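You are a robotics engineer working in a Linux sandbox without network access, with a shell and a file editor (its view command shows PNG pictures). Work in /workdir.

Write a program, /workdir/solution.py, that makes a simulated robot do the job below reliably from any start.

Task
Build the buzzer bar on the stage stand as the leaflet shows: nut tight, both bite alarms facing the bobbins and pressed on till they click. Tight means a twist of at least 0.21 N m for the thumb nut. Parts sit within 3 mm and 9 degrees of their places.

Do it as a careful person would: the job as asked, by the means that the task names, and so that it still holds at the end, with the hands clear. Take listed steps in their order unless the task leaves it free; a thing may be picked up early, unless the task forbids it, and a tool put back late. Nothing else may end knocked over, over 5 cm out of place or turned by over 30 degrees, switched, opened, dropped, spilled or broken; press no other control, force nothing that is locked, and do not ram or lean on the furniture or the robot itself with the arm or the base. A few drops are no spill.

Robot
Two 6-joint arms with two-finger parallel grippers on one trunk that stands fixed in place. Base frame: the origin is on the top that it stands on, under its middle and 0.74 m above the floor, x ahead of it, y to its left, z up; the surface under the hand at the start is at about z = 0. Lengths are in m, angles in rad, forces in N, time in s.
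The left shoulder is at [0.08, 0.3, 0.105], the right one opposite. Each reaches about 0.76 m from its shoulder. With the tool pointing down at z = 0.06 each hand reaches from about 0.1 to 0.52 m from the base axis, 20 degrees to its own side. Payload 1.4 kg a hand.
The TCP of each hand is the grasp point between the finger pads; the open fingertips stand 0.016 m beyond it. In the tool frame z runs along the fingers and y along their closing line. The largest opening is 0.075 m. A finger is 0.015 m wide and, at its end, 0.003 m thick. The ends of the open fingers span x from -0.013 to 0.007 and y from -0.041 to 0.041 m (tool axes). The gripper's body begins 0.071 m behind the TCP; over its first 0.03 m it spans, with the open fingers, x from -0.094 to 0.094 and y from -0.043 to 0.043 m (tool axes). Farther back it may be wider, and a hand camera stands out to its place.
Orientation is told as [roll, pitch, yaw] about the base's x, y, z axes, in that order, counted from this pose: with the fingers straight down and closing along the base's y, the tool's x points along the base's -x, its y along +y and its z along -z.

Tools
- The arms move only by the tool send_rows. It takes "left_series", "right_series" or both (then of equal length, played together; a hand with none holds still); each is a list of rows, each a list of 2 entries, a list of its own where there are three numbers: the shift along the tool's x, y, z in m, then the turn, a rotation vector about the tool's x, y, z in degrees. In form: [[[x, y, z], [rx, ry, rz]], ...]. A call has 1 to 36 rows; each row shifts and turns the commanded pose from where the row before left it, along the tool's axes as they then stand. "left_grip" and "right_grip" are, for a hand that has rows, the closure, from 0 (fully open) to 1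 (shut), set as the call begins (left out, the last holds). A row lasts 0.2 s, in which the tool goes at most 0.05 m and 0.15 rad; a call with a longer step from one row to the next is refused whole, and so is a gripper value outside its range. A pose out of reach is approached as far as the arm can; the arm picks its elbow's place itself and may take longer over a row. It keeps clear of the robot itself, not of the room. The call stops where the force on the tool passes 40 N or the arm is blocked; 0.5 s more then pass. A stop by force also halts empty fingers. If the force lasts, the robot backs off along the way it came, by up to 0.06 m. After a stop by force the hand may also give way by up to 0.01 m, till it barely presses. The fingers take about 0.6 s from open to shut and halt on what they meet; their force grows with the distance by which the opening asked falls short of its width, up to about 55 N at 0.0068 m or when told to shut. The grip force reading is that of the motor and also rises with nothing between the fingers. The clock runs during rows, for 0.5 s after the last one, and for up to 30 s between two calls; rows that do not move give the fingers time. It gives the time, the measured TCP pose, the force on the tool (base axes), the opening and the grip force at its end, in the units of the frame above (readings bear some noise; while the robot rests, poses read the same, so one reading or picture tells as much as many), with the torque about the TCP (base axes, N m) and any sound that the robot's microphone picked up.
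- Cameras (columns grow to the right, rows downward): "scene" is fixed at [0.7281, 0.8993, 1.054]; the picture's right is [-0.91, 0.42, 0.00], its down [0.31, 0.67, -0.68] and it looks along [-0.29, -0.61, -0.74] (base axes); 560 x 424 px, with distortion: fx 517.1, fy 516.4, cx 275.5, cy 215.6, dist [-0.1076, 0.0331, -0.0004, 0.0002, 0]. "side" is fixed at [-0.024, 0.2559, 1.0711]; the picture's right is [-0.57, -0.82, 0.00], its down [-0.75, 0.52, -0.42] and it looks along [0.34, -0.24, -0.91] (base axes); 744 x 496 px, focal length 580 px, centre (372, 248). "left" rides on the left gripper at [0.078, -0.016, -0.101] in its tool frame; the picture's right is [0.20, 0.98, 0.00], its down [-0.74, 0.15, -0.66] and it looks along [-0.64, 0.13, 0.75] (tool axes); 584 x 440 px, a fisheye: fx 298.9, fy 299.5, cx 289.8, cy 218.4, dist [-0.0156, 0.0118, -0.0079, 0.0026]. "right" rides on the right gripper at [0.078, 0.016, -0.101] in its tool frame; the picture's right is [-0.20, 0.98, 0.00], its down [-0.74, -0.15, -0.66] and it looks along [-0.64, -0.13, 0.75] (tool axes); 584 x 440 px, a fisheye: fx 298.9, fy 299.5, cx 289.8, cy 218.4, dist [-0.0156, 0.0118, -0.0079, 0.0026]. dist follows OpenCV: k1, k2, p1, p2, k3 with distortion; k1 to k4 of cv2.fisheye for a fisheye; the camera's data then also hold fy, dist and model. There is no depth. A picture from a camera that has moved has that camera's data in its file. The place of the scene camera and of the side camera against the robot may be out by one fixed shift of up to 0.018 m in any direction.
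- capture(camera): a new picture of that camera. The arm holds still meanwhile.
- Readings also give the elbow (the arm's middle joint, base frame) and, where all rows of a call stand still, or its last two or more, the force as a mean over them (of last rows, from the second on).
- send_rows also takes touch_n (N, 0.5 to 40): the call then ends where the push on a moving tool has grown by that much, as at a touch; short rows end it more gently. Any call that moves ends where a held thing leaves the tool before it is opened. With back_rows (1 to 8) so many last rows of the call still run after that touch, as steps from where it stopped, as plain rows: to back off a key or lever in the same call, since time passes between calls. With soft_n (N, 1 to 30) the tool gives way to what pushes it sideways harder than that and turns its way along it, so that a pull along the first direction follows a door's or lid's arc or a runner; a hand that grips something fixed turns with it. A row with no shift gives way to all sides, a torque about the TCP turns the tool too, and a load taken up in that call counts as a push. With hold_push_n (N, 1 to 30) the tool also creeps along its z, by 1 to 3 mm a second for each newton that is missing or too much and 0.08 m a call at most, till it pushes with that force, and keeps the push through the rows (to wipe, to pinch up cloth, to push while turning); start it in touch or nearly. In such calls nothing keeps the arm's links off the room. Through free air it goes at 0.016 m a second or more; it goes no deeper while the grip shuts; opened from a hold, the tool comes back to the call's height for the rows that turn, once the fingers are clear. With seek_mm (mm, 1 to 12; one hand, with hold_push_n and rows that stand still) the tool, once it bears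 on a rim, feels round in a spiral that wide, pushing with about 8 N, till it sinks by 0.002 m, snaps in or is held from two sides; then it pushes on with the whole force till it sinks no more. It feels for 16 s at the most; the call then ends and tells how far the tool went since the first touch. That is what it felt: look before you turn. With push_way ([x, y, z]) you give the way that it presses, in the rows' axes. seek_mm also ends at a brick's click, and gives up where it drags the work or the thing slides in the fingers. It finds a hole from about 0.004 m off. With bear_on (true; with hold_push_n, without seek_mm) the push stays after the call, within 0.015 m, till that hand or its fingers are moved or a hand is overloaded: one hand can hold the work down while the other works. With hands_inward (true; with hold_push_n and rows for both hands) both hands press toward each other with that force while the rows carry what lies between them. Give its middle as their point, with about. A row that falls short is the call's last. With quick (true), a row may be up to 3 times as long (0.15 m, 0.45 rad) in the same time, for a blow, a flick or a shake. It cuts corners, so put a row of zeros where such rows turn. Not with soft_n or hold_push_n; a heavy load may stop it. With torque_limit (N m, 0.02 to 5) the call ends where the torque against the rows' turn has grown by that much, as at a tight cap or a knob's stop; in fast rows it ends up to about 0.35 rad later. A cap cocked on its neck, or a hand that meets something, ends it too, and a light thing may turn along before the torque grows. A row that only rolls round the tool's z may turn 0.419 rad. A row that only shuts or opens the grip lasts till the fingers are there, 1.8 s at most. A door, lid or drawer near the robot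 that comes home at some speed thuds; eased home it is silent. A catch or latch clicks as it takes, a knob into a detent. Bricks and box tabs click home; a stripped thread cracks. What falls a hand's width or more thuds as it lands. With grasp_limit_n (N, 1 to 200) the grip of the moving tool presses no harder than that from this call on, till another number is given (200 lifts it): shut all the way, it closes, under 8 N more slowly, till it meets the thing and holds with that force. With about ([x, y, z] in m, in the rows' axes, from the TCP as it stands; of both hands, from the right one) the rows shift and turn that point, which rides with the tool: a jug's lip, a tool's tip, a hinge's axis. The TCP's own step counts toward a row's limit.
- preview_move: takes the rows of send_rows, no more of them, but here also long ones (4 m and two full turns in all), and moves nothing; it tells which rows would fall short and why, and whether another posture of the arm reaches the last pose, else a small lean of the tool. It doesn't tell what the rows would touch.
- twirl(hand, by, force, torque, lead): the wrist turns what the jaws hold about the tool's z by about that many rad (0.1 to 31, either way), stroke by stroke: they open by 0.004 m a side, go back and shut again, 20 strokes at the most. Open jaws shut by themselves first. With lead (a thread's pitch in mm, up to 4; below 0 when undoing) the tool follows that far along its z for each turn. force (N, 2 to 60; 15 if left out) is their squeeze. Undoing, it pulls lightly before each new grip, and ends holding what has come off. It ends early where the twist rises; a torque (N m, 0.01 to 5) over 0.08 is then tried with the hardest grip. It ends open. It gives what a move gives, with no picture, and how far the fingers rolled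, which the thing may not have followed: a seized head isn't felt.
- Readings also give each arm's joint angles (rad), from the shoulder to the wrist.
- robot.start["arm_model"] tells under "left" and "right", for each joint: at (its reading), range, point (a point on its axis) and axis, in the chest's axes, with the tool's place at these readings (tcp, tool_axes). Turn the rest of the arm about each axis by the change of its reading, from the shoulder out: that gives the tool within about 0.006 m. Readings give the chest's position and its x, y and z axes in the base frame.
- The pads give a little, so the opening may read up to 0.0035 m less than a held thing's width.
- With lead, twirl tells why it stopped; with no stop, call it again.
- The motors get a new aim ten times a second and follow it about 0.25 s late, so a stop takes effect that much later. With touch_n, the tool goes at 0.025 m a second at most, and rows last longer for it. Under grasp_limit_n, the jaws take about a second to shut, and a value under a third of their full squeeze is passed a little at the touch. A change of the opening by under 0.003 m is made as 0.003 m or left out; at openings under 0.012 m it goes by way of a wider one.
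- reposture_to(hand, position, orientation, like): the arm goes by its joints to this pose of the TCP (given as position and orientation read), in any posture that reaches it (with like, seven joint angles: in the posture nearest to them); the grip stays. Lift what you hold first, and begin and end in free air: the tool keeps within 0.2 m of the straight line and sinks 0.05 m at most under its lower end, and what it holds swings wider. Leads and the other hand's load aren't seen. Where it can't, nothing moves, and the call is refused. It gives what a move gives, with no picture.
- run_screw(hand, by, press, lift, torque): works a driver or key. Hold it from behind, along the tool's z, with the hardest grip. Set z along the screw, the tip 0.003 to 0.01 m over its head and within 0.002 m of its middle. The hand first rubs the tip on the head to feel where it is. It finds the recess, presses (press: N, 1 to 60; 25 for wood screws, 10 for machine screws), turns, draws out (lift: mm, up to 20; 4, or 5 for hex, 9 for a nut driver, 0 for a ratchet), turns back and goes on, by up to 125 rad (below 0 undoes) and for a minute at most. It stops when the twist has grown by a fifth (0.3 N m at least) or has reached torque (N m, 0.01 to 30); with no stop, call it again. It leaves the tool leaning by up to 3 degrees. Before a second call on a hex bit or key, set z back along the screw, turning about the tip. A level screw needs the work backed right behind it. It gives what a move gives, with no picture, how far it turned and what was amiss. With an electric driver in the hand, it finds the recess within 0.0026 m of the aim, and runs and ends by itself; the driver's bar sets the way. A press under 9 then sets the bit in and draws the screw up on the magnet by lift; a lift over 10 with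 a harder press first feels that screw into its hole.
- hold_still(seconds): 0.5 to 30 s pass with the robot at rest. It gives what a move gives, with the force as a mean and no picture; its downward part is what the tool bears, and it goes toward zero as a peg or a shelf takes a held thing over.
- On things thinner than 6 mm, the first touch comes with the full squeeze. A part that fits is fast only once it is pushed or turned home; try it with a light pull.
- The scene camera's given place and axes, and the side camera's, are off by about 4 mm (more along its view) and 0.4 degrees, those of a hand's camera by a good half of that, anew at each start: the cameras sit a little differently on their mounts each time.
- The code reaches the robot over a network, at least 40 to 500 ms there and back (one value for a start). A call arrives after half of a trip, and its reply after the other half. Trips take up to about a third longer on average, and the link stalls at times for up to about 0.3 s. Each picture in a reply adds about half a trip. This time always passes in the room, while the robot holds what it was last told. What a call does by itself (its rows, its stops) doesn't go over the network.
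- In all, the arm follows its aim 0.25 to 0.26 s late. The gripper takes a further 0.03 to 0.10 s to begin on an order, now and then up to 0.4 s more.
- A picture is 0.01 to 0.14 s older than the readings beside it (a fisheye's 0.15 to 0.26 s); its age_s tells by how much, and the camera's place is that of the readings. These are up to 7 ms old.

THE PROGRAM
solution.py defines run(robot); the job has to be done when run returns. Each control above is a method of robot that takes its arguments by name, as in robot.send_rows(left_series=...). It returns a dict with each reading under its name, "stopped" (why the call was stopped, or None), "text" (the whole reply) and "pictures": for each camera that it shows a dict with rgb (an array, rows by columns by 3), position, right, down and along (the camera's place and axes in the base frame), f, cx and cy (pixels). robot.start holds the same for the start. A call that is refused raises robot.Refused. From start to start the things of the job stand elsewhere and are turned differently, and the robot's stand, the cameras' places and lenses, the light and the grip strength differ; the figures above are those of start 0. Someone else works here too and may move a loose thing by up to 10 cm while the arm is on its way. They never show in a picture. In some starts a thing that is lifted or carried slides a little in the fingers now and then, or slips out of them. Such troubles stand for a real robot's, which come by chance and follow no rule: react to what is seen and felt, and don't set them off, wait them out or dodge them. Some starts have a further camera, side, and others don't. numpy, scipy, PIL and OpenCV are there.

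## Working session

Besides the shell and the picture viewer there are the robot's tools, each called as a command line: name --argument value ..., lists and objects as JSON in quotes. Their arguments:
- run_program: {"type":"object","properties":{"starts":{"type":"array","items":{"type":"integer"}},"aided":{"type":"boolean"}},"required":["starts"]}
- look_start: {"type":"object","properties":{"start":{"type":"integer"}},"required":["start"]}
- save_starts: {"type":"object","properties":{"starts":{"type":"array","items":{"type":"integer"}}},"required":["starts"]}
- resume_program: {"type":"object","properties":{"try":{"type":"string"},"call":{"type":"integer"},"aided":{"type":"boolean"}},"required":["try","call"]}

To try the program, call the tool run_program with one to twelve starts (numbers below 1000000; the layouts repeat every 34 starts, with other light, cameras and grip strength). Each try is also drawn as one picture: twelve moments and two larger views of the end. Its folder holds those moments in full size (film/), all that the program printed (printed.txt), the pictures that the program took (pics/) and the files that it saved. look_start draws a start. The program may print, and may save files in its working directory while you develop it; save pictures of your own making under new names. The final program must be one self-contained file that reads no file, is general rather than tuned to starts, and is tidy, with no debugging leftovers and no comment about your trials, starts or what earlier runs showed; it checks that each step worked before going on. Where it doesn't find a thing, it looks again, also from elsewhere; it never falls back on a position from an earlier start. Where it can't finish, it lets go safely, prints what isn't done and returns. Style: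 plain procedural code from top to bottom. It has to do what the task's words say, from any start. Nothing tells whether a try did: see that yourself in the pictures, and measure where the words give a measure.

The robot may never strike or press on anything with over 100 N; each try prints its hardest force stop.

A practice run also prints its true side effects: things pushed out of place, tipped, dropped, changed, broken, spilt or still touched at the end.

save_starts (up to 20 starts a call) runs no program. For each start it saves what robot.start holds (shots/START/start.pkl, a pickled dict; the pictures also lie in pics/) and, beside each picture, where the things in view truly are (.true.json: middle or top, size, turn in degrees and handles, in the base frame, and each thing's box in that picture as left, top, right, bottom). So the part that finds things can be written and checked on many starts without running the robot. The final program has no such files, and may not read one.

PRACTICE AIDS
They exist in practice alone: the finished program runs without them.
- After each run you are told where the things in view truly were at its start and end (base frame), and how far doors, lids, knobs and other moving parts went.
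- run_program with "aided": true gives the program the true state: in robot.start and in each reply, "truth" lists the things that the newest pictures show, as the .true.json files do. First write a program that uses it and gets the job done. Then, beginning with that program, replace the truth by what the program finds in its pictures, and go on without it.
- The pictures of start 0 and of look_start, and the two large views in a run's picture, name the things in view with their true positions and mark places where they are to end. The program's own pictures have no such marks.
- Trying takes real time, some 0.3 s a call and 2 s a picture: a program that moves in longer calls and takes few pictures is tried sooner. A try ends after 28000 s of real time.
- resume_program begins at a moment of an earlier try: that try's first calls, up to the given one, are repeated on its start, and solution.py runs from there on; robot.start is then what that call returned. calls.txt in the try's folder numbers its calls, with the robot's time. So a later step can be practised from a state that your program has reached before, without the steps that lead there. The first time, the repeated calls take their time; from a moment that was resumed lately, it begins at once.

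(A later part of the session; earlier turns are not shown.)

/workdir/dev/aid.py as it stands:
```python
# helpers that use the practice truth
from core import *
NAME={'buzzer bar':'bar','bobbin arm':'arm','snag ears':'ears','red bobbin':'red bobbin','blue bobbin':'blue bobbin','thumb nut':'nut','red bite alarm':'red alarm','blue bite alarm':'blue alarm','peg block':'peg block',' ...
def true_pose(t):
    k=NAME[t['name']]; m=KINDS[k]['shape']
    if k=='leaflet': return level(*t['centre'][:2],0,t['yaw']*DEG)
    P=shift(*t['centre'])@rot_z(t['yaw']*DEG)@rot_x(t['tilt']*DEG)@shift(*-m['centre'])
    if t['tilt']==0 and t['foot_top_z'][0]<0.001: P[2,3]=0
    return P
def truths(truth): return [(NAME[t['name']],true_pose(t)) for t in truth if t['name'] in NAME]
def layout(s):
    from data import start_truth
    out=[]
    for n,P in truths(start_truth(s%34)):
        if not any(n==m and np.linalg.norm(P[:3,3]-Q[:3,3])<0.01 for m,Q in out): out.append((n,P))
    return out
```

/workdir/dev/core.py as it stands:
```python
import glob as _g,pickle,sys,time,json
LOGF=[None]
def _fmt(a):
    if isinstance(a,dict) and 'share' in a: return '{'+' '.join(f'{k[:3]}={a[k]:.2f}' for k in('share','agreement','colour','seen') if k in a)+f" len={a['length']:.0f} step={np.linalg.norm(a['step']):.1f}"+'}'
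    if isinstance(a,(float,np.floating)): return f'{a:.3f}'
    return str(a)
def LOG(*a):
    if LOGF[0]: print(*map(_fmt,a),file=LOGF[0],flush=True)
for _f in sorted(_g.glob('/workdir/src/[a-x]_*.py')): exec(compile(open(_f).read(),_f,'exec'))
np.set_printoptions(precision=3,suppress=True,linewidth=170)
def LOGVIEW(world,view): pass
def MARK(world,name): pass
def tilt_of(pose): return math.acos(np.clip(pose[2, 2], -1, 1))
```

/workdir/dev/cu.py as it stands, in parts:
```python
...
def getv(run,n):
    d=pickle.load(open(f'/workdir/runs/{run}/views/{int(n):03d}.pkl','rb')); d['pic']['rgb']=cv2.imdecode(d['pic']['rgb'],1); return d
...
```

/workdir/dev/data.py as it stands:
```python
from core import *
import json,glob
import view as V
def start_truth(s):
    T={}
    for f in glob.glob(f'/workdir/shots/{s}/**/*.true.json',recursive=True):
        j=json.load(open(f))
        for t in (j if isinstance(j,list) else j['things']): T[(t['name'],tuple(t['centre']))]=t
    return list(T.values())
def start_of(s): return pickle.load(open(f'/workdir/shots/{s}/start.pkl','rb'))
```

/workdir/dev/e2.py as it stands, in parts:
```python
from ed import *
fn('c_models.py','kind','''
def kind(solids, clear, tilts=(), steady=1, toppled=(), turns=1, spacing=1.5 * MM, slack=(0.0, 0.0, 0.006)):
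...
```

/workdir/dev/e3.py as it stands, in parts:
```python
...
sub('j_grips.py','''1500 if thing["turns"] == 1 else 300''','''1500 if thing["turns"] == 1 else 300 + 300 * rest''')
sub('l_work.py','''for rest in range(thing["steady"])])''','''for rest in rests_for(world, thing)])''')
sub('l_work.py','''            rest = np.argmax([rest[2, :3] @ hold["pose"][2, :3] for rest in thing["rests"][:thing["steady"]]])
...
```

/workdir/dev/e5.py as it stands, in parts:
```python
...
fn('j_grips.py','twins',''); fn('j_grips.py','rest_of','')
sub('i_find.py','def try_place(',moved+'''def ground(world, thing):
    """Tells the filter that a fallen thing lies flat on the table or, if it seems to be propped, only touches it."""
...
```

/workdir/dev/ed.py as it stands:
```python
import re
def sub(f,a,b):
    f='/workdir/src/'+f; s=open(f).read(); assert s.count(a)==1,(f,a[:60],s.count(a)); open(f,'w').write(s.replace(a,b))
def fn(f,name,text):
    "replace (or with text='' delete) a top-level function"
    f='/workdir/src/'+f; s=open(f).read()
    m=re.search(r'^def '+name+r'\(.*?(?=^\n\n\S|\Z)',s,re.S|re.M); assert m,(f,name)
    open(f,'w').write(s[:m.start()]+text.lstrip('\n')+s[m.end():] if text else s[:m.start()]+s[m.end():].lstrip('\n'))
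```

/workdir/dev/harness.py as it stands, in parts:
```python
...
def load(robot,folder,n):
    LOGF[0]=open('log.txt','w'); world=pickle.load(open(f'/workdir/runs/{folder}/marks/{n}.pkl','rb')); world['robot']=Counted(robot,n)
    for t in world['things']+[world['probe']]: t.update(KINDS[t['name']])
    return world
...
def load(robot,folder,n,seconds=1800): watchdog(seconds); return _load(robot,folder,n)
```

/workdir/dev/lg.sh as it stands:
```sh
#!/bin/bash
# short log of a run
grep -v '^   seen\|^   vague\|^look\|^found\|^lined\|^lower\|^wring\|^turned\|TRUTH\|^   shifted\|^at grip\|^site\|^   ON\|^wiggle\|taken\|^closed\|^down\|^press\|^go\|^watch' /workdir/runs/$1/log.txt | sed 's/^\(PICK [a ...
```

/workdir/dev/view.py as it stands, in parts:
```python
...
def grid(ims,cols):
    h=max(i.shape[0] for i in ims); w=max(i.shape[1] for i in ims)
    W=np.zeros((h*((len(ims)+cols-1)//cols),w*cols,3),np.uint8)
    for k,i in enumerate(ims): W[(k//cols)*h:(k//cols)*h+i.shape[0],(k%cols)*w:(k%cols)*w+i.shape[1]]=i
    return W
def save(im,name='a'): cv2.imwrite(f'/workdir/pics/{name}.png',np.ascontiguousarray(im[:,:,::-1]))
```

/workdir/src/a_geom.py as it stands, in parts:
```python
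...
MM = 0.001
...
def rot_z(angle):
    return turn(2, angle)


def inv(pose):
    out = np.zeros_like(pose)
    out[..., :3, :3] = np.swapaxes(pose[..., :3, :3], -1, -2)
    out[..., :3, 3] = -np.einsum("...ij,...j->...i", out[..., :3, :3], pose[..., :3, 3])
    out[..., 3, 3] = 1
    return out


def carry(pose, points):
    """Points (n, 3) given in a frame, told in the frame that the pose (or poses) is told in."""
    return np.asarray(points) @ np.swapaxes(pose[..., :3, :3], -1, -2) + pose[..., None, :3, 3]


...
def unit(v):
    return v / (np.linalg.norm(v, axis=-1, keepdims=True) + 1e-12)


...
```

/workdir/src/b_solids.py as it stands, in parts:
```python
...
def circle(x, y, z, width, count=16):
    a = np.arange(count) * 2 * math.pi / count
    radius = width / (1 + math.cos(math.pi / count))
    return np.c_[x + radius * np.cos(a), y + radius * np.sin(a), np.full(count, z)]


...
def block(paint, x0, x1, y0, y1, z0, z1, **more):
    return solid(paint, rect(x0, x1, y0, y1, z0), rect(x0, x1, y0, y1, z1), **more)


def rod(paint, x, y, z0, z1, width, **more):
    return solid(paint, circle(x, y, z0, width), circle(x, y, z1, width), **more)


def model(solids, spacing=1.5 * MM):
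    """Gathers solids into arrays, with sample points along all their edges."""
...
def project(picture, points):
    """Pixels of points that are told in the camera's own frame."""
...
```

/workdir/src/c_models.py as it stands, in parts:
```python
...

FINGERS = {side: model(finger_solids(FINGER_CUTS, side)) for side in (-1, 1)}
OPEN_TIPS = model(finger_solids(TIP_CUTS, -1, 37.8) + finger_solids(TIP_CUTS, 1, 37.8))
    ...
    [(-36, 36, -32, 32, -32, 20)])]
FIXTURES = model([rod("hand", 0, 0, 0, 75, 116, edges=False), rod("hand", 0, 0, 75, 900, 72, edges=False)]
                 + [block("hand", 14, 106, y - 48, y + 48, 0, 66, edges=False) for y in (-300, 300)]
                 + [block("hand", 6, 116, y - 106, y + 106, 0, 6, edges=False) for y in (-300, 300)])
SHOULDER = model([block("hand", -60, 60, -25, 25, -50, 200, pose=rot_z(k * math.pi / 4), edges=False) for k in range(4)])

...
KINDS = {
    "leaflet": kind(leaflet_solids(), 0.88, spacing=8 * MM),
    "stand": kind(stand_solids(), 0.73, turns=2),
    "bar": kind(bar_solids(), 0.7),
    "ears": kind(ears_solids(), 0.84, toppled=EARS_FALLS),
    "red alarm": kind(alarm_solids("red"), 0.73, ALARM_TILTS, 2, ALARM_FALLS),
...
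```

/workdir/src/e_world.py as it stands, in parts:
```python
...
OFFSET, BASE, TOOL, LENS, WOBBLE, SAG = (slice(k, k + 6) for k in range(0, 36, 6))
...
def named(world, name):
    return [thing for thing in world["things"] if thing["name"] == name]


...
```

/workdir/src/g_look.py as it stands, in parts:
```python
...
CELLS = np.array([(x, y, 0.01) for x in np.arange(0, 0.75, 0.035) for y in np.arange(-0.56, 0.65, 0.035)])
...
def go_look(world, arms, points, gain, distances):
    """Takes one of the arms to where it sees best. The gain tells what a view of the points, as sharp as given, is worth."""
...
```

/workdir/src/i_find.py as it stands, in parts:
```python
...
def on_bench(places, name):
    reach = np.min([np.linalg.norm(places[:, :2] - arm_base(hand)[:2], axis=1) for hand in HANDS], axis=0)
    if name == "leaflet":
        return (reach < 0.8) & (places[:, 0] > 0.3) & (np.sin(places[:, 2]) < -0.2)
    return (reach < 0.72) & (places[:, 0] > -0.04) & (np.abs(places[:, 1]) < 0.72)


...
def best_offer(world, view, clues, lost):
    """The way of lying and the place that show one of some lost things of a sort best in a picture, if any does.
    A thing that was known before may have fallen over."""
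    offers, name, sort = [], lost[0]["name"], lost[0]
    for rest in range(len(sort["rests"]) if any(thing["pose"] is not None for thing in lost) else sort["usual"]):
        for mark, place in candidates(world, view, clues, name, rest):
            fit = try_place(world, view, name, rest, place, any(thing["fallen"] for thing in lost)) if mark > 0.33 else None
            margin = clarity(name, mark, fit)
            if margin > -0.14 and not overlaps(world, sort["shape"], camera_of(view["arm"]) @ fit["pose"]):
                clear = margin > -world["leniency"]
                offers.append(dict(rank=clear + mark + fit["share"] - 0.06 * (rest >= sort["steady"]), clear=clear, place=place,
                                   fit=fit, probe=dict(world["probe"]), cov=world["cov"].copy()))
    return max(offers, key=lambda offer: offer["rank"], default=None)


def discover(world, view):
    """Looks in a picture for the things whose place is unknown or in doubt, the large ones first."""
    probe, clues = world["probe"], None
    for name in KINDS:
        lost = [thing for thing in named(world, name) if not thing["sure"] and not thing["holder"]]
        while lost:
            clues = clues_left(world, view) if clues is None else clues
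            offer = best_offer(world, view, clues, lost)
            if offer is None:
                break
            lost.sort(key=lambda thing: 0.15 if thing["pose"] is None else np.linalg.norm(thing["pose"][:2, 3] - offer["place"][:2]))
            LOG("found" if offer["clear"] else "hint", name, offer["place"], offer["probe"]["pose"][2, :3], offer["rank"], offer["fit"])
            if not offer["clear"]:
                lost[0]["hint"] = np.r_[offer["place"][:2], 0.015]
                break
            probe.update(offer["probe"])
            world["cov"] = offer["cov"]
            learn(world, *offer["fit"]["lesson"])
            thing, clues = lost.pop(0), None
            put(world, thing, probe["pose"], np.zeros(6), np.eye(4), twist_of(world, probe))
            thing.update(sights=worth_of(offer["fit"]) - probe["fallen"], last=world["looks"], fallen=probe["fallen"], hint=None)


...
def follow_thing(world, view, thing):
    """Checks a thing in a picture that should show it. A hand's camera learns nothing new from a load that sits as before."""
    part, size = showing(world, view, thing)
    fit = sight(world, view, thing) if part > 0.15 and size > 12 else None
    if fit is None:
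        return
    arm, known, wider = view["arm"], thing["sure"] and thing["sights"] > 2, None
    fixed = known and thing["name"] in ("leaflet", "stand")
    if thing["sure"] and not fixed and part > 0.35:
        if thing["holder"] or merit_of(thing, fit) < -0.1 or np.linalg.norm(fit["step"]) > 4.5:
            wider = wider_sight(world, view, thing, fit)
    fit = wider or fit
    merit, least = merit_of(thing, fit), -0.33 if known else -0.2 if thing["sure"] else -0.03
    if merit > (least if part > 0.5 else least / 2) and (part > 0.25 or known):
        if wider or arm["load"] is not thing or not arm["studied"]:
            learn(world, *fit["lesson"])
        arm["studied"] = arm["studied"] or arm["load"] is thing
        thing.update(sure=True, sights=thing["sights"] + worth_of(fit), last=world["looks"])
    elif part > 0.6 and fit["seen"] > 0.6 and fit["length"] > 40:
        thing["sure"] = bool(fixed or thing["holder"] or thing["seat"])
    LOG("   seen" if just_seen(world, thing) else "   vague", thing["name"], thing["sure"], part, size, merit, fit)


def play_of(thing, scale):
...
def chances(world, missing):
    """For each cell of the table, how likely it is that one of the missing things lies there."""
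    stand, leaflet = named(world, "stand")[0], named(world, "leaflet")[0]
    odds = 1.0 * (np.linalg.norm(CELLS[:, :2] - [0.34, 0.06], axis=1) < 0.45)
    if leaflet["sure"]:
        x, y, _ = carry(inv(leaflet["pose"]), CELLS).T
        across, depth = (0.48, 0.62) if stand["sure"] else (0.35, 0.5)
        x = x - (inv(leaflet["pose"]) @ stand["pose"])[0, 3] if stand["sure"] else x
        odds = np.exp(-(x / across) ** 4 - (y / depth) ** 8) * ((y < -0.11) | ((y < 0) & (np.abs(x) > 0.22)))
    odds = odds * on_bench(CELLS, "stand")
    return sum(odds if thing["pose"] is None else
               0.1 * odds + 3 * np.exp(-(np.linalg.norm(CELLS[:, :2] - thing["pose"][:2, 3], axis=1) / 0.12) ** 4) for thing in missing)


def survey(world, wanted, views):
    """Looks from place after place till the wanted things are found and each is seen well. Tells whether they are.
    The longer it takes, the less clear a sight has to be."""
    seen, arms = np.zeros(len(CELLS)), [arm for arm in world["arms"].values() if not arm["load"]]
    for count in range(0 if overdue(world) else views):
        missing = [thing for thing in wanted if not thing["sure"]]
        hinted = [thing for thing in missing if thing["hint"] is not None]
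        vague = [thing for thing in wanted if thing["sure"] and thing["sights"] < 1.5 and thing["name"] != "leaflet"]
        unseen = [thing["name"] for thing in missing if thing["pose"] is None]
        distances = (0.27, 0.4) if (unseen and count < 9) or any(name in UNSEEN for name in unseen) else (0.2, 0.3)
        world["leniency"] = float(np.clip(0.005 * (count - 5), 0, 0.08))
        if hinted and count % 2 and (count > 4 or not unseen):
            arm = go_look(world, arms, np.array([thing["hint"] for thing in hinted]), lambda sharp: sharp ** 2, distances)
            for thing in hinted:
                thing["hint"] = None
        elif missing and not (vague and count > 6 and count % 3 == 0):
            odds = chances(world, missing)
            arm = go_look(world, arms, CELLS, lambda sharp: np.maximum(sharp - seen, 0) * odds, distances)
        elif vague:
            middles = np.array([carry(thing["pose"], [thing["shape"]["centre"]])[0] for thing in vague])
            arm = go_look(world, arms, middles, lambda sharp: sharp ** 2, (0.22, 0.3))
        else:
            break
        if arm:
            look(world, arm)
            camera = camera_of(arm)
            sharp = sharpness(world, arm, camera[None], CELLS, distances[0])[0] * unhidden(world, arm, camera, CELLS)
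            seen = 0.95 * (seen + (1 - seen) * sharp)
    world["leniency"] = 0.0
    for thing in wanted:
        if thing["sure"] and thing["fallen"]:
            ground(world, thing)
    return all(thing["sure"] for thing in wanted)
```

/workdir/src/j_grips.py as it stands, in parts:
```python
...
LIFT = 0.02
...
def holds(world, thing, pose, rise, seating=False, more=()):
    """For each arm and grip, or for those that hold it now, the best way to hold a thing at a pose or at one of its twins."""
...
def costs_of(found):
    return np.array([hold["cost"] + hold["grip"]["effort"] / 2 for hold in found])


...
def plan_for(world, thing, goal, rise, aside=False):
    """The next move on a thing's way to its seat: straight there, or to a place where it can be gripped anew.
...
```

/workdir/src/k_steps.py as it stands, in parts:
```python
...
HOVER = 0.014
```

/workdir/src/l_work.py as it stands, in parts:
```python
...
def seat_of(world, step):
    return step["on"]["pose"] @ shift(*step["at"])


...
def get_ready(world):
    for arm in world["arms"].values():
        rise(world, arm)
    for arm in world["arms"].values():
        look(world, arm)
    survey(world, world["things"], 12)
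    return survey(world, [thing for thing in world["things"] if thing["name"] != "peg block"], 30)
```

run_program --starts '[18,36,39,67]'

```text
start 18: the program ran to its end; ended at 1145 s after 559 calls; force stops 0; side effects: none; picture: runs/018_start18/film.png
truly, at the start (base frame, m): buzzer bar middle [0.328, 0.115, 0.022], turned 67.0 degrees; bobbin arm middle [0.483, 0.037, 0.014], turned 76.0 degrees; snag ears middle [0.47, 0.215, 0.06], turned 78.0 degrees; red bobbin middle [0.447, -0.044, 0.014], turned -106.0 degrees; bobbin arm middle [0.413, -0.169, 0.014], turned 19.0 degrees; snag ears middle [0.478, -0.259, 0.06], turned -152.0 degrees; blue bobbin middle [0.338, -0.147, 0.014], turned -104.0 degrees; thumb nut middle [0.388, -0.07, 0.006], turned -141.0 degrees; red bite alarm middle [0.182, 0.036, 0.016], turned -42.0 degrees; blue bite alarm middle [0.521, -0.07, 0.016], turned -35.0 degrees; peg block middle [0.39, 0.29, 0.012], turned -90.0 degrees; peg block middle [0.39, -0.29, 0.012], turned -90.0 degrees; leaflet middle [0.722, -0.088, 0.133], turned -90.0 degrees
truly, at the end (base frame, m): buzzer bar middle [0.355, 0.0, 0.084], turned -90.0 degrees; bobbin arm middle [0.313, 0.084, 0.09], turned -88.0 degrees; snag ears middle [0.349, 0.086, 0.145], turned -88.0 degrees; red bobbin middle [0.282, 0.083, 0.096], turned 106.0 degrees; bobbin arm middle [0.313, -0.085, 0.09], turned -90.0 degrees; snag ears middle [0.348, -0.085, 0.145], turned -90.0 degrees; blue bobbin middle [0.282, -0.084, 0.096], turned 157.0 degrees; thumb nut middle [0.37, 0.0, 0.082], turned -87.0 degrees; red bite alarm middle [0.338, 0.085, 0.136], turned -91.0 degrees; blue bite alarm middle [0.337, -0.085, 0.136], turned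 -91.0 degrees; peg block middle [0.39, -0.29, 0.012], turned -90.0 degrees; peg block middle [0.39, 0.29, 0.012], turned -90.0 degrees
The buzzer bar is built.

start 36: the program ran to its end; ended at 1060 s after 533 calls; force stops 0; side effects: none; picture: runs/018_start36/film.png
truly, at the start (base frame, m): buzzer bar middle [0.232, 0.079, 0.022], turned -79.0 degrees; bobbin arm middle [0.604, 0.492, 0.014], turned 4.0 degrees; snag ears middle [0.446, 0.186, 0.06], turned 152.0 degrees; red bobbin middle [0.186, 0.344, 0.014], turned -126.0 degrees; bobbin arm middle [0.516, 0.104, 0.014], turned -16.0 degrees; snag ears middle [0.123, 0.202, 0.06], turned 143.0 degrees; blue bobbin middle [0.083, 0.049, 0.014], turned -87.0 degrees; thumb nut middle [0.263, -0.109, 0.006], turned 25.0 degrees; red bite alarm middle [0.317, 0.329, 0.016], turned 55.0 degrees; blue bite alarm middle [0.225, -0.117, 0.016], turned 35.0 degrees; peg block middle [0.552, 0.354, 0.012], turned -135.0 degrees; peg block middle [0.141, -0.057, 0.012], turned -135.0 degrees; leaflet middle [0.553, -0.088, 0.133], turned -138.0 degrees
truly, at the end (base frame, m): buzzer bar middle [0.322, 0.174, 0.084], turned -135.0 degrees; bobbin arm middle [0.353, 0.264, 0.09], turned -135.0 degrees; snag ears middle [0.378, 0.239, 0.145], turned -135.0 degrees; red bobbin middle [0.331, 0.285, 0.096], turned -83.0 degrees; bobbin arm middle [0.232, 0.144, 0.09], turned -135.0 degrees; snag ears middle [0.258, 0.118, 0.144], turned -135.0 degrees; blue bobbin middle [0.083, 0.049, 0.014], turned -87.0 degrees; thumb nut middle [0.332, 0.163, 0.082], turned 75.0 degrees; red bite alarm middle [0.37, 0.246, 0.136], turned -135.0 degrees; blue bite alarm middle [0.249, 0.126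, 0.136], turned -136.0 degrees; peg block middle [0.141, -0.057, 0.012], turned -135.0 degrees; leaflet middle [0.553, -0.088, 0.133], turned -138.0 degrees; peg block middle [0.552, 0.354, 0.012], turned -135.0 degrees
Not done: blue bobbin

start 39: the program ran to its end; ended at 161 s after 91 calls; force stops 0; side effects: none; picture: runs/018_start39/film.png
truly, at the start (base frame, m): buzzer bar middle [0.197, 0.106, 0.022], turned -63.0 degrees; bobbin arm middle [0.168, 0.302, 0.014], turned -134.0 degrees; snag ears middle [0.253, 0.383, 0.06], turned -166.0 degrees; red bobbin middle [0.177, 0.469, 0.014], turned -34.0 degrees; bobbin arm middle [0.475, 0.094, 0.014], turned 87.0 degrees; snag ears middle [0.386, 0.124, 0.06], turned 128.0 degrees; blue bobbin middle [0.415, 0.258, 0.014], turned 128.0 degrees; thumb nut middle [0.448, 0.39, 0.006], turned 74.0 degrees; red bite alarm middle [0.202, 0.522, 0.016], turned 118.0 degrees; blue bite alarm middle [0.389, 0.21, 0.016], turned -124.0 degrees; leaflet middle [0.659, 0.2, 0.133], turned -92.0 degrees; peg block middle [0.34, 0.54, 0.012], turned -90.0 degrees; peg block middle [0.34, -0.04, 0.012], turned -90.0 degrees
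truly, at the end (base frame, m): buzzer bar middle [0.197, 0.106, 0.022], turned -63.0 degrees; bobbin arm middle [0.168, 0.302, 0.014], turned -134.0 degrees; snag ears middle [0.253, 0.383, 0.06], turned -166.0 degrees; red bobbin middle [0.177, 0.469, 0.014], turned -34.0 degrees; bobbin arm middle [0.475, 0.094, 0.014], turned 87.0 degrees; snag ears middle [0.386, 0.124, 0.06], turned 128.0 degrees; blue bobbin middle [0.415, 0.258, 0.014], turned 128.0 degrees; thumb nut middle [0.448, 0.39, 0.006], turned 74.0 degrees; red bite alarm middle [0.202, 0.522, 0.016], turned 118.0 degrees; blue bite alarm middle [0.389, 0.21, 0.016], turned -124.0 degrees; peg block middle [0.34, -0.04, 0.012], turned -90.0 degrees; peg block middle [0.34, 0.54, 0.012], turned -90.0 degrees
Not done: the whole set; not found: bar

start 67: the program ran to its end; ended at 1050 s after 518 calls; force stops 0; side effects: none; picture: runs/018_start67/film.png
truly, at the start (base frame, m): buzzer bar middle [0.289, 0.031, 0.022], turned 83.0 degrees; bobbin arm middle [0.345, 0.288, 0.014], turned 87.0 degrees; snag ears middle [0.513, 0.1, 0.06], turned -81.0 degrees; red bobbin middle [0.205, 0.171, 0.014], turned 139.0 degrees; bobbin arm middle [0.377, -0.161, 0.014], turned -107.0 degrees; snag ears middle [0.281, -0.141, 0.06], turned -100.0 degrees; blue bobbin middle [0.178, 0.003, 0.014], turned 134.0 degrees; thumb nut middle [0.452, -0.008, 0.006], turned -129.0 degrees; red bite alarm middle [0.426, 0.173, 0.017], turned 83.0 degrees; blue bite alarm middle [0.373, -0.068, 0.021], turned 177.0 degrees; peg block middle [0.39, -0.29, 0.012], turned -90.0 degrees; peg block middle [0.502, 0.206, 0.012], turned -116.0 degrees; leaflet middle [0.706, -0.053, 0.133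], turned -95.0 degrees
truly, at the end (base frame, m): buzzer bar middle [0.355, 0.0, 0.084], turned -91.0 degrees; bobbin arm middle [0.314, 0.086, 0.09], turned -91.0 degrees; snag ears middle [0.349, 0.085, 0.145], turned -91.0 degrees; red bobbin middle [0.284, 0.086, 0.096], turned 88.0 degrees; bobbin arm middle [0.312, -0.084, 0.09], turned -91.0 degrees; snag ears middle [0.346, -0.084, 0.145], turned -91.0 degrees; blue bobbin middle [0.281, -0.084, 0.096], turned 36.0 degrees; thumb nut middle [0.37, 0.0, 0.082], turned -111.0 degrees; red bite alarm middle [0.339, 0.085, 0.136], turned -91.0 degrees; blue bite alarm middle [0.336, -0.085, 0.136], turned -90.0 degrees; peg block middle [0.39, -0.29, 0.012], turned -90.0 degrees; peg block middle [0.502, 0.206, 0.012], turned -116.0 degrees
The buzzer bar is built.
```

```bash
cd /workdir; grep -n "bar\|^look" runs/018_start39/log.txt | cut -c1-130 | grep -B1 "bar" | grep -v "^--" | head -40; echo; dev/lg.sh 018_start36 | tail -n 32; dev/lg.sh 018_start18 | grep -i "lost\|halt\|END"; dev/lg.sh 018_start67 | grep -i "lost\|halt\|END"
```

```text
PICK ears right 0.087 [0.114 0.172 0.082]
PUT ears [0.138 0.07  0.   ]
PICK ears left 0.248 [0.118 0.069 0.068]
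FIT ears 0.102
MARK lined 323 623.900 look 88
SEATED ears True [-0.005  0.021  0.24 ] [-3.31 -0.13 -0.13]
MARK step red alarm 332 633.200 look 89
PICK red alarm left 0.088 [0.395 0.361 0.043]
PUT red alarm [0.368 0.414 0.   ]
PICK red alarm left 0.047 [0.368 0.415 0.042]
FIT red alarm 0.208
MARK lined 371 701.900 look 101
MARK lined 389 717.600 look 105
HEARD 395 snap
SEATED red alarm True [-0.05   0.055 -0.132] [ 0.06  -0.289  0.053]
MARK step blue alarm 399 728.800 look 106
PICK blue alarm right 0.160 [ 0.209 -0.122  0.02 ]
PUT blue alarm [ 0.209 -0.02   0.   ]
PICK blue alarm left 0.064 [ 0.207 -0.018  0.055]
FIT blue alarm 0.159
MARK lined 435 794.200 look 118
HEARD 443 snap
SEATED blue alarm True [ 0.04  -0.034 -0.212] [ 0.218 -0.227 -0.246]
MARK step red bobbin 447 807.800 look 119
PICK red bobbin left 0.151 [0.171 0.34  0.02 ]
FIT red bobbin 0.322
MARK lined 468 840.500 look 126
SEATED red bobbin True [ 0.065 -0.067 -0.206] [0.993 0.44  0.   ]
MARK step blue bobbin 477 849.800 look 127
     14 no plan blue bobbin
MARK FAILED 531 1041.200 look 154
END cpu 253.093
HALT stopped in row 21 (right hand): the held thing left the tool; the commanded pose is n
LOST nut
HALT stopped in row 8 (right hand): the torque grew by the amount asked; the commanded pos
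HALT stopped in row 4 (right hand): the held thing left the tool; the commanded pose is no
LOST red alarm
END cpu 205.618
HALT stopped in row 19 (left hand): the torque grew by the amount asked; the commanded pos
HALT stopped in row 8 (right hand): the held thing left the tool; the commanded pose is no
LOST ears
END cpu 141.263
```

View /workdir/runs/018_start18/film.png

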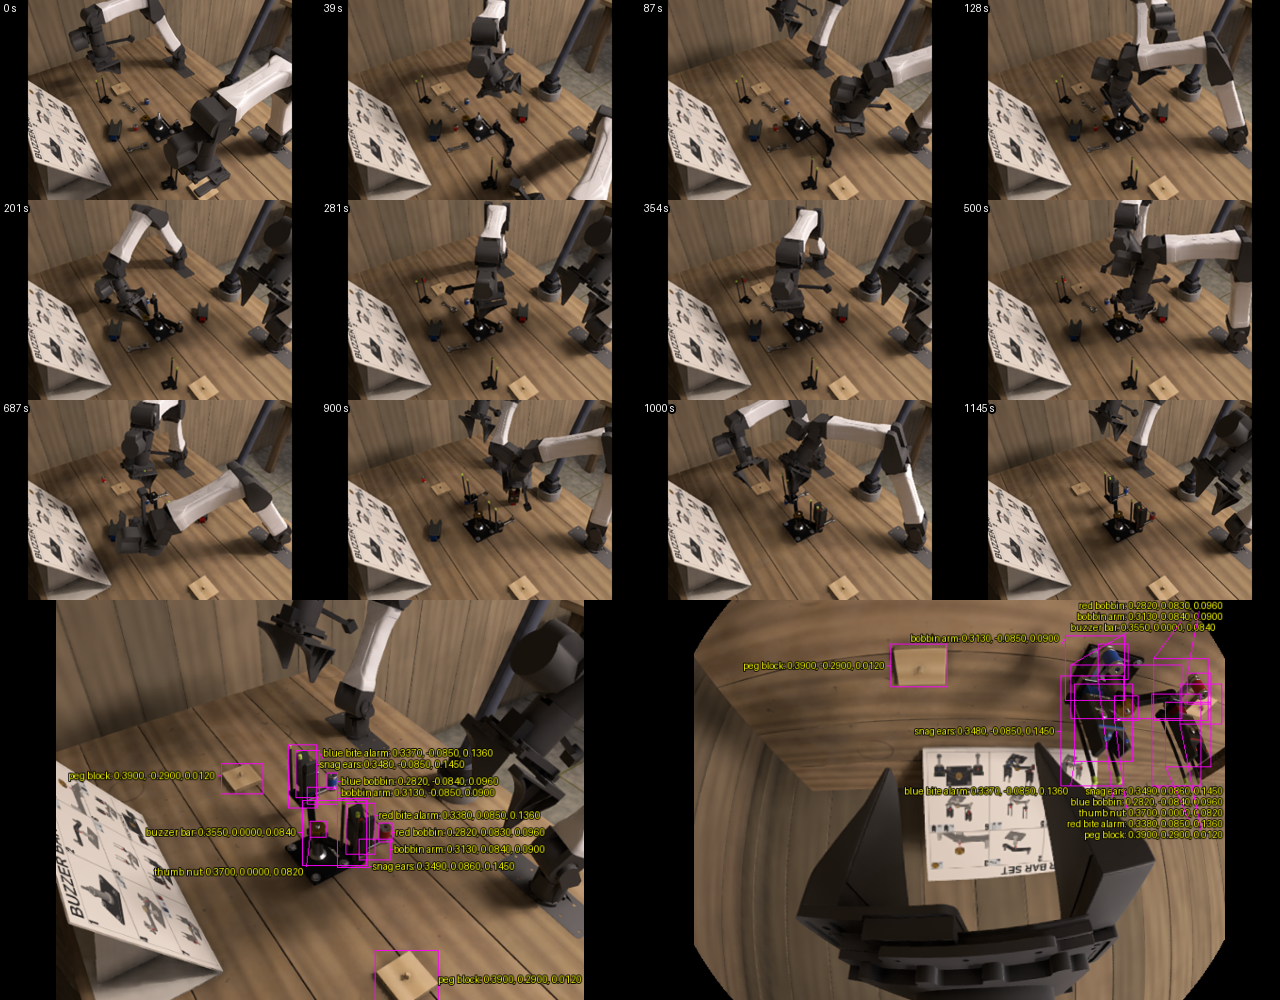

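```bash
cd /workdir/dev; cat >> harness.py <<'E'
import glob
def marks(run): return sorted(int(os.path.basename(f)[:-4]) for f in glob.glob(f'/workdir/runs/{run}/marks/*.pkl'))
def getw(run,n):
    world=pickle.load(open(f'/workdir/runs/{run}/marks/{n}.pkl','rb')); world.setdefault('leniency',0)
    for t in world['things']+[world['probe']]: t.update(KINDS[t['name']]); t.setdefault('fallen',False); t.setdefault('hint',None)
    return world
E
cat > t9.py <<'E'
from harness import *
from aid import layout
from cu import getv
import view as V, types
from data import start_of
for run in ('018_start18','018_start36','018_start67','015_start0','015_start5','015_start2','015_start18'):
    w=getw(run,marks(run)[0]); T=layout(int(run.split('start')[1])); D=[]
    for t in w['things']:
        if t['sure'] and t['name'] in('nut','red bobbin','blue bobbin','ears','peg block'):
            d=min((t['pose'][:2,3]-P[:2,3] for n,P in T if n==t['name']),key=np.linalg.norm)
            if np.linalg.norm(d)<0.03: D.append(d)
    print(run,'est-true',np.mean(D,0)*1e3,np.std(D,0)*1e3,'base',*(a['error'][BASE][:3]*1e3 for a in w['arms'].values()))
ims=[]
P=[P for n,P in layout(39) if n=='bar'][0]
for n in range(1,60):
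    try: d=getv('018_start39',n)
    except: break
    u=project(d['pic'],carry(inv(d['C'])@P,[[0,0,0]]))[0]
    if 60<u[0]<520 and 20<u[1]<260: ims.append(cv2.putText(cv2.resize(d['pic']['rgb'],None,fx=.75,fy=.75),str(n),(5,20),0,0.7,(255,255,0),2))
print(n,len(ims)); V.save(V.grid(ims[:8],4))
E
OMP_NUM_THREADS=1 timeout 300 python3 t9.py; grep "found\|hint" ../runs/018_start39/log.txt | cut -c1-120
```

```text
018_start18 est-true [ 6.813 -5.437] [5.516 2.018] base [-2.671 -1.097  0.696] [26.583  0.143 -3.075]
018_start36 est-true [-14.166  -4.786] [2.014 1.258] base [-8.992 -2.237 -1.299] [-13.884  -8.112  -2.333]
018_start67 est-true [ 1.724 -0.001] [3.38  0.859] base [ 0.765 -3.582 -0.226] [ 0.009 -8.73  -3.32 ]
015_start0 est-true [-2.64   1.432] [2.586 2.19 ] base [ 2.209  8.83  -1.722] [-6.353  5.644 -5.24 ]
015_start5 est-true [20.563  5.804] [2.333 2.967] base [ 6.439 -2.355 -3.893] [31.505  2.509 -2.823]
015_start2 est-true [-10.418  -0.804] [2.803 1.345] base [-3.872  3.826 -0.718] [-10.541  -1.507  -2.216]
015_start18 est-true [ 8.252 18.703] [2.142 2.19 ] base [-5.967 16.055  0.863] [28.338 22.49  -4.339]
45 0
found ears [0.368 0.143 2.314] [0. 0. 1.] 2.694 {sha=0.90 agr=0.72 col=0.00 see=1.00 len=431 step=1.4}
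found blue alarm [ 0.446  0.198 -1.94 ] [0.    0.988 0.156] 2.329 {sha=0.78 agr=0.75 col=0.85 see=1.00 len=257 step=2.3}
found peg block [ 0.375 -0.035 -0.04 ] [0. 0. 1.] 2.415 {sha=0.70 agr=0.49 col=0.00 see=1.00 len=172 step=1.3}
found nut [ 0.463  0.403 -3.226] [0. 0. 1.] 2.912 {sha=0.92 agr=0.99 col=0.00 see=1.00 len=76 step=0.7}
found blue bobbin [0.434 0.269 0.231] [0. 0. 1.] 2.736 {sha=0.77 agr=0.92 col=0.97 see=1.00 len=152 step=1.5}
found arm [0.478 0.104 1.536] [0. 0. 1.] 2.429 {sha=0.69 agr=0.93 col=0.00 see=1.00 len=156 step=1.0}
hint arm [0.603 0.423 1.965] [0. 0. 1.] 1.073 {sha=0.40 agr=0.90 col=0.00 see=1.00 len=136 step=1.1}
found leaflet [ 0.819  0.451 -2.873] [0. 0. 1.] 2.521 {sha=0.92 agr=0.97 col=0.00 see=0.72 len=314 step=4.6}
found peg block [ 0.346  0.568 -1.3  ] [0. 0. 1.] 2.509 {sha=0.85 agr=0.86 col=0.00 see=0.85 len=211 step=2.5}
hint ears [0.278 0.413 2.852] [0. 0. 1.] 1.341 {sha=0.85 agr=0.87 col=0.00 see=0.58 len=290 step=4.9}
found arm [0.638 0.427 1.723] [0. 0. 1.] 2.125 {sha=0.57 agr=0.67 col=0.00 see=1.00 len=95 step=1.5}
found ears [ 0.268  0.41  -2.821] [0. 0. 1.] 2.611 {sha=0.90 agr=0.82 col=0.00 see=0.87 len=523 step=1.9}
hint red alarm [0.173 0.537 1.746] [ 0.     0.993 -0.122] 1.094 {sha=0.75 agr=0.62 col=0.51 see=0.65 len=244 step=4.0}
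found red alarm [0.177 0.518 2.191] [0.    0.988 0.156] 2.486 {sha=0.83 agr=0.95 col=0.91 see=0.66 len=294 step=1.3}
found red bobbin [0.189 0.484 2.74 ] [0. 0. 1.] 2.605 {sha=0.83 agr=0.76 col=0.74 see=1.00 len=209 step=2.8}
found stand [0.341 0.266 1.689] [0. 0. 1.] 2.592 {sha=0.83 agr=0.83 col=0.00 see=0.91 len=1353 step=1.4}Traceback (most recent call last):
  File "/workdir/dev/t9.py", line 20, in <module>
    print(n,len(ims)); V.save(V.grid(ims[:8],4))
                              ~~~~~~^^^^^^^^^^^
  File "/workdir/dev/view.py", line 31, in grid
    h=max(i.shape[0] for i in ims); w=max(i.shape[1] for i in ims)
ValueError: max() iterable argument is empty
```

View /workdir/pics/a.png

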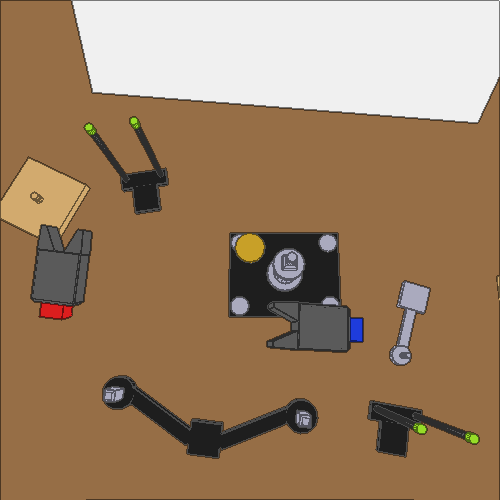

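```bash
cd /workdir/dev; grep "leaflet" ../runs/018_start39/log.txt | cut -c1-120 | head -12; grep -n "^look\|found leaflet" ../runs/018_start39/log.txt | grep -B1 leaflet; grep -h "found leaflet" ../runs/01[458]*/log.txt | cut -c1-125; cat > t9.py <<'E'
from harness import *
from cu import getv
import view as V
def dots(d,pts,k=1):
    im=d['pic']['rgb'].copy()
    for u in project(d['pic'],carry(inv(d['C']),pts)): cv2.circle(im,(int(u[0]),int(u[1])),0,(0,255,0),-1)
    return im
ims=[]
for n in range(1,8):
    d=getv('018_start39',n); L=[P for nm,P,_,_ in d['things'] if nm=='leaflet']
    if L: ims.append(dots(d,carry(L[0],KINDS['leaflet']['shape']['at']))); break
ring=np.vstack([circle(0,0,z,w,60) for z,w in((0,116),(75,116),(75,72))])*MM
for run in('018_start36','018_start67','018_start18'):
    best=[]
    for n in range(1,100):
        d=getv(run,n); p=carry(inv(d['C']),[[0,0,0.04]])[0]; u=project(d['pic'],p[None])[0]
        if 90<u[0]<490 and 50<u[1]<230 and p[2]>0: best.append((np.linalg.norm(p),n))
    for _,n in sorted(best)[:2]: ims.append(dots(getv(run,n),ring)); print(run,n,_)
V.save(V.grid(ims[:6],3))
E
OMP_NUM_THREADS=1 timeout 300 python3 t9.py
```

```text
found leaflet [ 0.819  0.451 -2.873] [0. 0. 1.] 2.521 {sha=0.92 agr=0.97 col=0.00 see=0.72 len=314 step=4.6}
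   vague leaflet True 0.346 210.181 -0.285 {sha=0.57 agr=0.97 col=0.00 see=0.41 len=322 step=4.0}
   vague leaflet True 0.558 266.367 -0.349 {sha=0.50 agr=0.98 col=0.00 see=0.57 len=370 step=3.0}
   vague leaflet True 0.519 107.846 -0.311 {sha=0.54 agr=0.99 col=0.00 see=0.50 len=217 step=1.4}
   vague leaflet True 0.442 204.159 -0.234 {sha=0.62 agr=0.93 col=0.00 see=0.40 len=308 step=4.0}
   vague leaflet True 0.596 175.767 -0.420 {sha=0.43 agr=0.97 col=0.00 see=0.60 len=198 step=3.6}
   vague leaflet True 0.269 213.042 -0.545 {sha=0.30 agr=0.93 col=0.00 see=0.40 len=235 step=2.6}
   shifted leaflet {sha=0.22 agr=0.94 col=0.00 see=0.05 len=29 step=0.8}
   vague leaflet True 0.442 183.676 -0.161 {sha=0.69 agr=0.95 col=0.00 see=0.03 len=14 step=0.3}
   vague leaflet True 0.385 221.703 -0.148 {sha=0.70 agr=0.99 col=0.00 see=0.53 len=298 step=1.1}
   vague leaflet True 0.462 195.215 -0.315 {sha=0.53 agr=0.99 col=0.00 see=0.43 len=226 step=2.7}
   vague leaflet True 0.173 223.046 -0.005 {sha=0.84 agr=0.97 col=0.00 see=0.40 len=232 step=0.6}
9:look 2 right
15:found leaflet [ 0.819  0.451 -2.873] [0. 0. 1.] 2.521 {sha=0.92 agr=0.97 col=0.00 see=0.72 len=314 step=4.6}
found leaflet 0 [ 0.677 -0.114 -1.588] 1.503 {sha=0.89 agr=0.97 col=0.00 see=0.86 len=564 step=0.9}
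found leaflet 0 [ 0.661 -0.091 -1.445] 1.604 {sha=0.97 agr=0.96 col=0.00 see=0.85 len=586 step=1.4}
found leaflet 0 [ 0.651 -0.074 -1.441] 1.489 {sha=0.91 agr=0.97 col=0.00 see=0.87 len=613 step=3.8}
found leaflet 0 [ 0.52  -0.071 -2.525] 1.590 {sha=0.97 agr=0.93 col=0.00 see=0.84 len=613 step=3.5}
found leaflet 0 [ 0.649 -0.118 -1.798] 1.432 {sha=0.89 agr=0.97 col=0.00 see=0.86 len=562 step=2.5}
found leaflet 0 [ 0.631 -0.063 -1.402] 1.460 {sha=0.91 agr=0.97 col=0.00 see=0.87 len=611 step=3.0}
found leaflet 0 [ 0.532 -0.098 -2.276] 1.618 {sha=0.97 agr=0.93 col=0.00 see=0.84 len=617 step=2.4}
found leaflet 0 [ 0.605  0.192 -1.476] 1.628 {sha=0.97 agr=0.97 col=0.00 see=0.76 len=551 step=3.6}
found leaflet [ 0.65  -0.072 -1.597] [0. 0. 1.] 2.442 {sha=0.91 agr=0.97 col=0.00 see=0.87 len=611 step=3.4}
found leaflet [ 0.532 -0.092 -2.27 ] [0. 0. 1.] 2.585 {sha=0.97 agr=0.95 col=0.00 see=0.84 len=609 step=2.2}
found leaflet [ 0.819  0.451 -2.873] [0. 0. 1.] 2.521 {sha=0.92 agr=0.97 col=0.00 see=0.72 len=314 step=4.6}
found leaflet [ 0.685 -0.062 -1.674] [0. 0. 1.] 2.593 {sha=0.95 agr=0.95 col=0.00 see=0.88 len=651 step=0.8}
018_start36 82 0.2856646153790474
018_start67 16 0.26911245723725125
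018_start18 73 0.2197038303598775
018_start18 94 0.3191528026947988
```

View /workdir/pics/a.png

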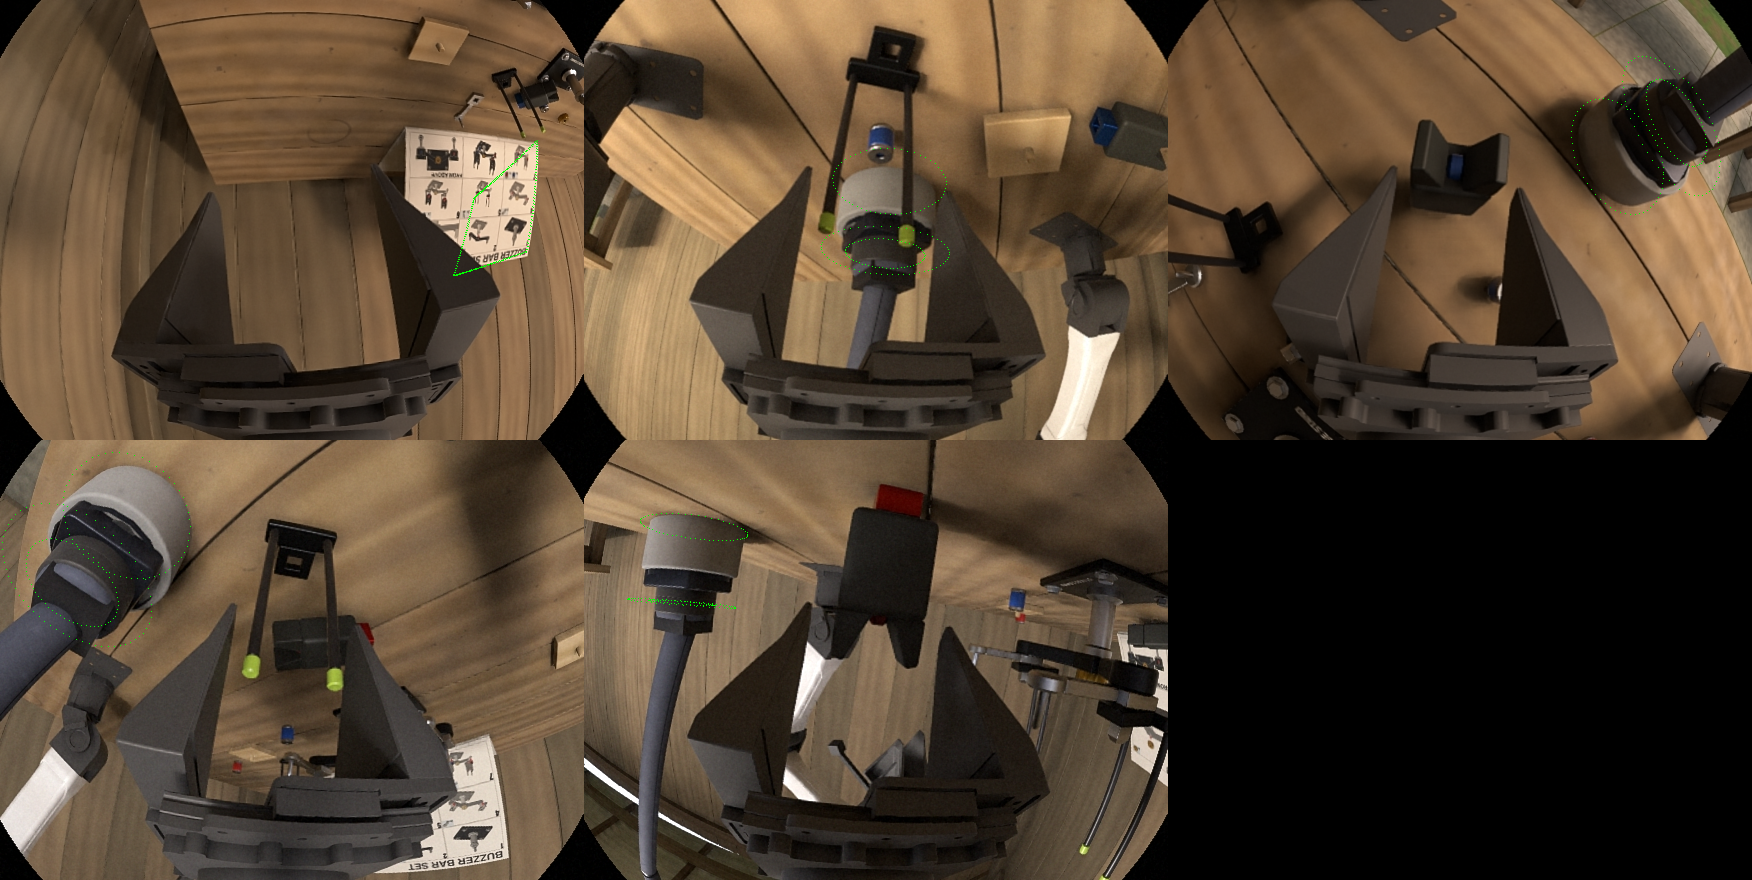

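```bash
cd /workdir/dev; cat > e6.py <<'E'
from ed import *
sub('c_models.py','''FIXTURES = model([rod("hand", 0, 0, 0, 75, 116, edges=False), rod("hand", 0, 0, 75, 900, 72, edges=False)]
''','''FIXTURES = model(pillar(58, 0, 50) + pillar(48, 50, 112) + [rod("hand", 0, 0, 112, 900, 66, edges=False)]
''')
sub('c_models.py','''SHOULDER = model([block("hand", -60, 60, -25, 25, -50, 200, pose=rot_z(k * math.pi / 4), edges=False) for k in range(4)])''','''SHOULDER = model(pillar(60, -50, 200))''')
sub('c_models.py','''FINGERS = {side''','''def pillar(radius, z0, z1):
    """An eight-sided pillar, made of blocks."""
    return [block("hand", -radius, radius, -0.42 * radius, 0.42 * radius, z0, z1, pose=rot_z(k * math.pi / 4), edges=False)
            for k in range(4)]


FINGERS = {side''')
sub('i_find.py','''        return (reach < 0.8) & (places[:, 0] > 0.3) & (np.sin(places[:, 2]) < -0.2)''','''        facing = (unit([0.15, 0.1] - places[:, :2]) * np.c_[np.sin(places[:, 2]), -np.cos(places[:, 2])]).sum(1)
        return (reach < 0.8) & (places[:, 0] > 0.3) & (facing > 0.6)''')
sub('i_find.py','''if any(thing["pose"] is not None for thing in lost) else sort["usual"]):''','''if world["leniency"] or any(t["pose"] is not None for t in lost) else sort["usual"]):''')
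sub('i_find.py','''    A thing that was known before may have fallen over."""''','''    A thing that was known before, or is long in the finding, may have fallen over."""''')
fn('i_find.py','worth_of','''
def worth_of(thing, fit):
    """How much a sight counts toward being certain of a thing."""
    return fit["seen"] * min(1.0, (max(0.28, 2 * thing["shape"]["size"]) / np.linalg.norm(fit["pose"][:3, 3])) ** 2)


def doubt(thing, amount):
    """Counts a look that failed to show a thing against it. One that was hardly ever seen is then given up."""
    thing["sights"] -= amount
    if thing["sights"] < -1.0:
        thing.update(sure=False, sights=0, pose=None if thing["name"] == "leaflet" else thing["pose"])
''')
sub('i_find.py','''sights=worth_of(offer["fit"]) - probe["fallen"]''','''sights=worth_of(thing, offer["fit"]) - 0.7 * probe["fallen"]''')
sub('i_find.py','''thing["sights"] + worth_of(fit)''','''thing["sights"] + worth_of(thing, fit)''')
sub('i_find.py','''        thing["sure"] = bool(fixed or thing["holder"] or thing["seat"])
''','''        thing["sure"] = bool(fixed or thing["holder"] or thing["seat"])
    elif thing["name"] == "leaflet" and not fixed and part > 0.3 and merit < -0.2:
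        doubt(thing, 0.7)
''')
sub('i_find.py','''    odds = 1.0 * (np.linalg.norm(CELLS[:, :2] - [0.34, 0.06], axis=1) < 0.45)
''','''    odds = 1.0 * (np.linalg.norm(CELLS[:, :2] - (stand["pose"][:2, 3] if stand["sure"] else [0.34, 0.06]), axis=1) < 0.45)
''')
sub('i_find.py','''        odds = np.exp(-(x / across) ** 4 - (y / depth) ** 8) * ((y < -0.11) | ((y < 0) & (np.abs(x) > 0.22)))''','''        odds = np.maximum(0.3 * odds, np.exp(-(x / across) ** 4 - (y / depth) ** 8)) * ((y < -0.11) | ((y < 0) & (np.abs(x) > 0.22)))''')
sub('i_find.py','''        world["leniency"] = float(np.clip(0.005 * (count - 5), 0, 0.08))
''','''        world["leniency"], checked = float(np.clip(0.005 * (count - 7), 0, 0.08)), []
''')
sub('i_find.py','''            arm = go_look(world, arms, middles, lambda sharp: sharp ** 2, (0.22, 0.3))
''','''            arm, checked = go_look(world, arms, middles, lambda sharp: sharp ** 2, np.maximum(distances, (0.22, 0.3))), vague
''')
sub('i_find.py','''            seen = 0.95 * (seen + (1 - seen) * sharp)
''','''            seen = 0.95 * (seen + (1 - seen) * sharp)
        for thing in () if arm and any(just_seen(world, thing) for thing in checked) else checked:
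            doubt(thing, 0.6)
''')
sub('l_work.py','''    return survey(world, [thing for thing in world["things"] if thing["name"] != "peg block"], 30)''','''    ready = survey(world, [thing for thing in world["things"] if thing["name"] != "peg block"], 36)
    for thing in named(world, "leaflet") + named(world, "stand"):
        thing["sights"] += 4
    return ready''')
E
python3 e6.py; cat > t9.py <<'E'
from harness import *
w=getw('018_start36',531); st=w['steps'][9]; t=st['part']; m=plan_for(w,t,seat_of(w,st),st['top']+HOVER); print(t['pose'][:3,3],m and (m[0]['cost'],m[1]['cost'],m[2],m[0]['arm']['hand']))
print(np.sort(costs_of(holds(w,t,t['pose'],LIFT)))[:8])
E
OMP_NUM_THREADS=1 timeout 300 python3 t9.py; cat det7.py | head -20; sed -n 1,49p accept.py | cut -c1-160 | head -5
```

```text
[ 0.066  0.043 -0.   ] None
[inf inf inf inf inf inf inf inf]
from replay import *
from hand0 import closeup,draw
name=sys.argv[-1]; out=[]
for s,w0,log in surveys():
    world=pickle.load(open(f'/tmp/w{s}.pkl','rb'))
    for i,l in enumerate(log):
        v=view_of(world,l); C=camera_of(v['arm'])
        for t in named(world,name):
            if not t['sure']: continue
            part,size=showing(world,v,t)
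            if part<0.9 or size<65: continue
            f=sight(world,v,t); at=carry(f['pose'],[t['shape']['centre']])[0]; r=t['shape']['size']*1.1
            im,w=closeup(l['pic'],at,r,260,C[2,:3],1); draw(im,l['pic'],t['shape'],f['pose'],[],w); out.append(im)
V.save(V.grid(out[:12],6))
# true and false tracking cases
import sys; sys.path.insert(0,'/workdir/dev')
from bias import *
def apart(view,shape,pose,others):
    corners = project(view["picture"], carry(pose, shape["points"]))
```

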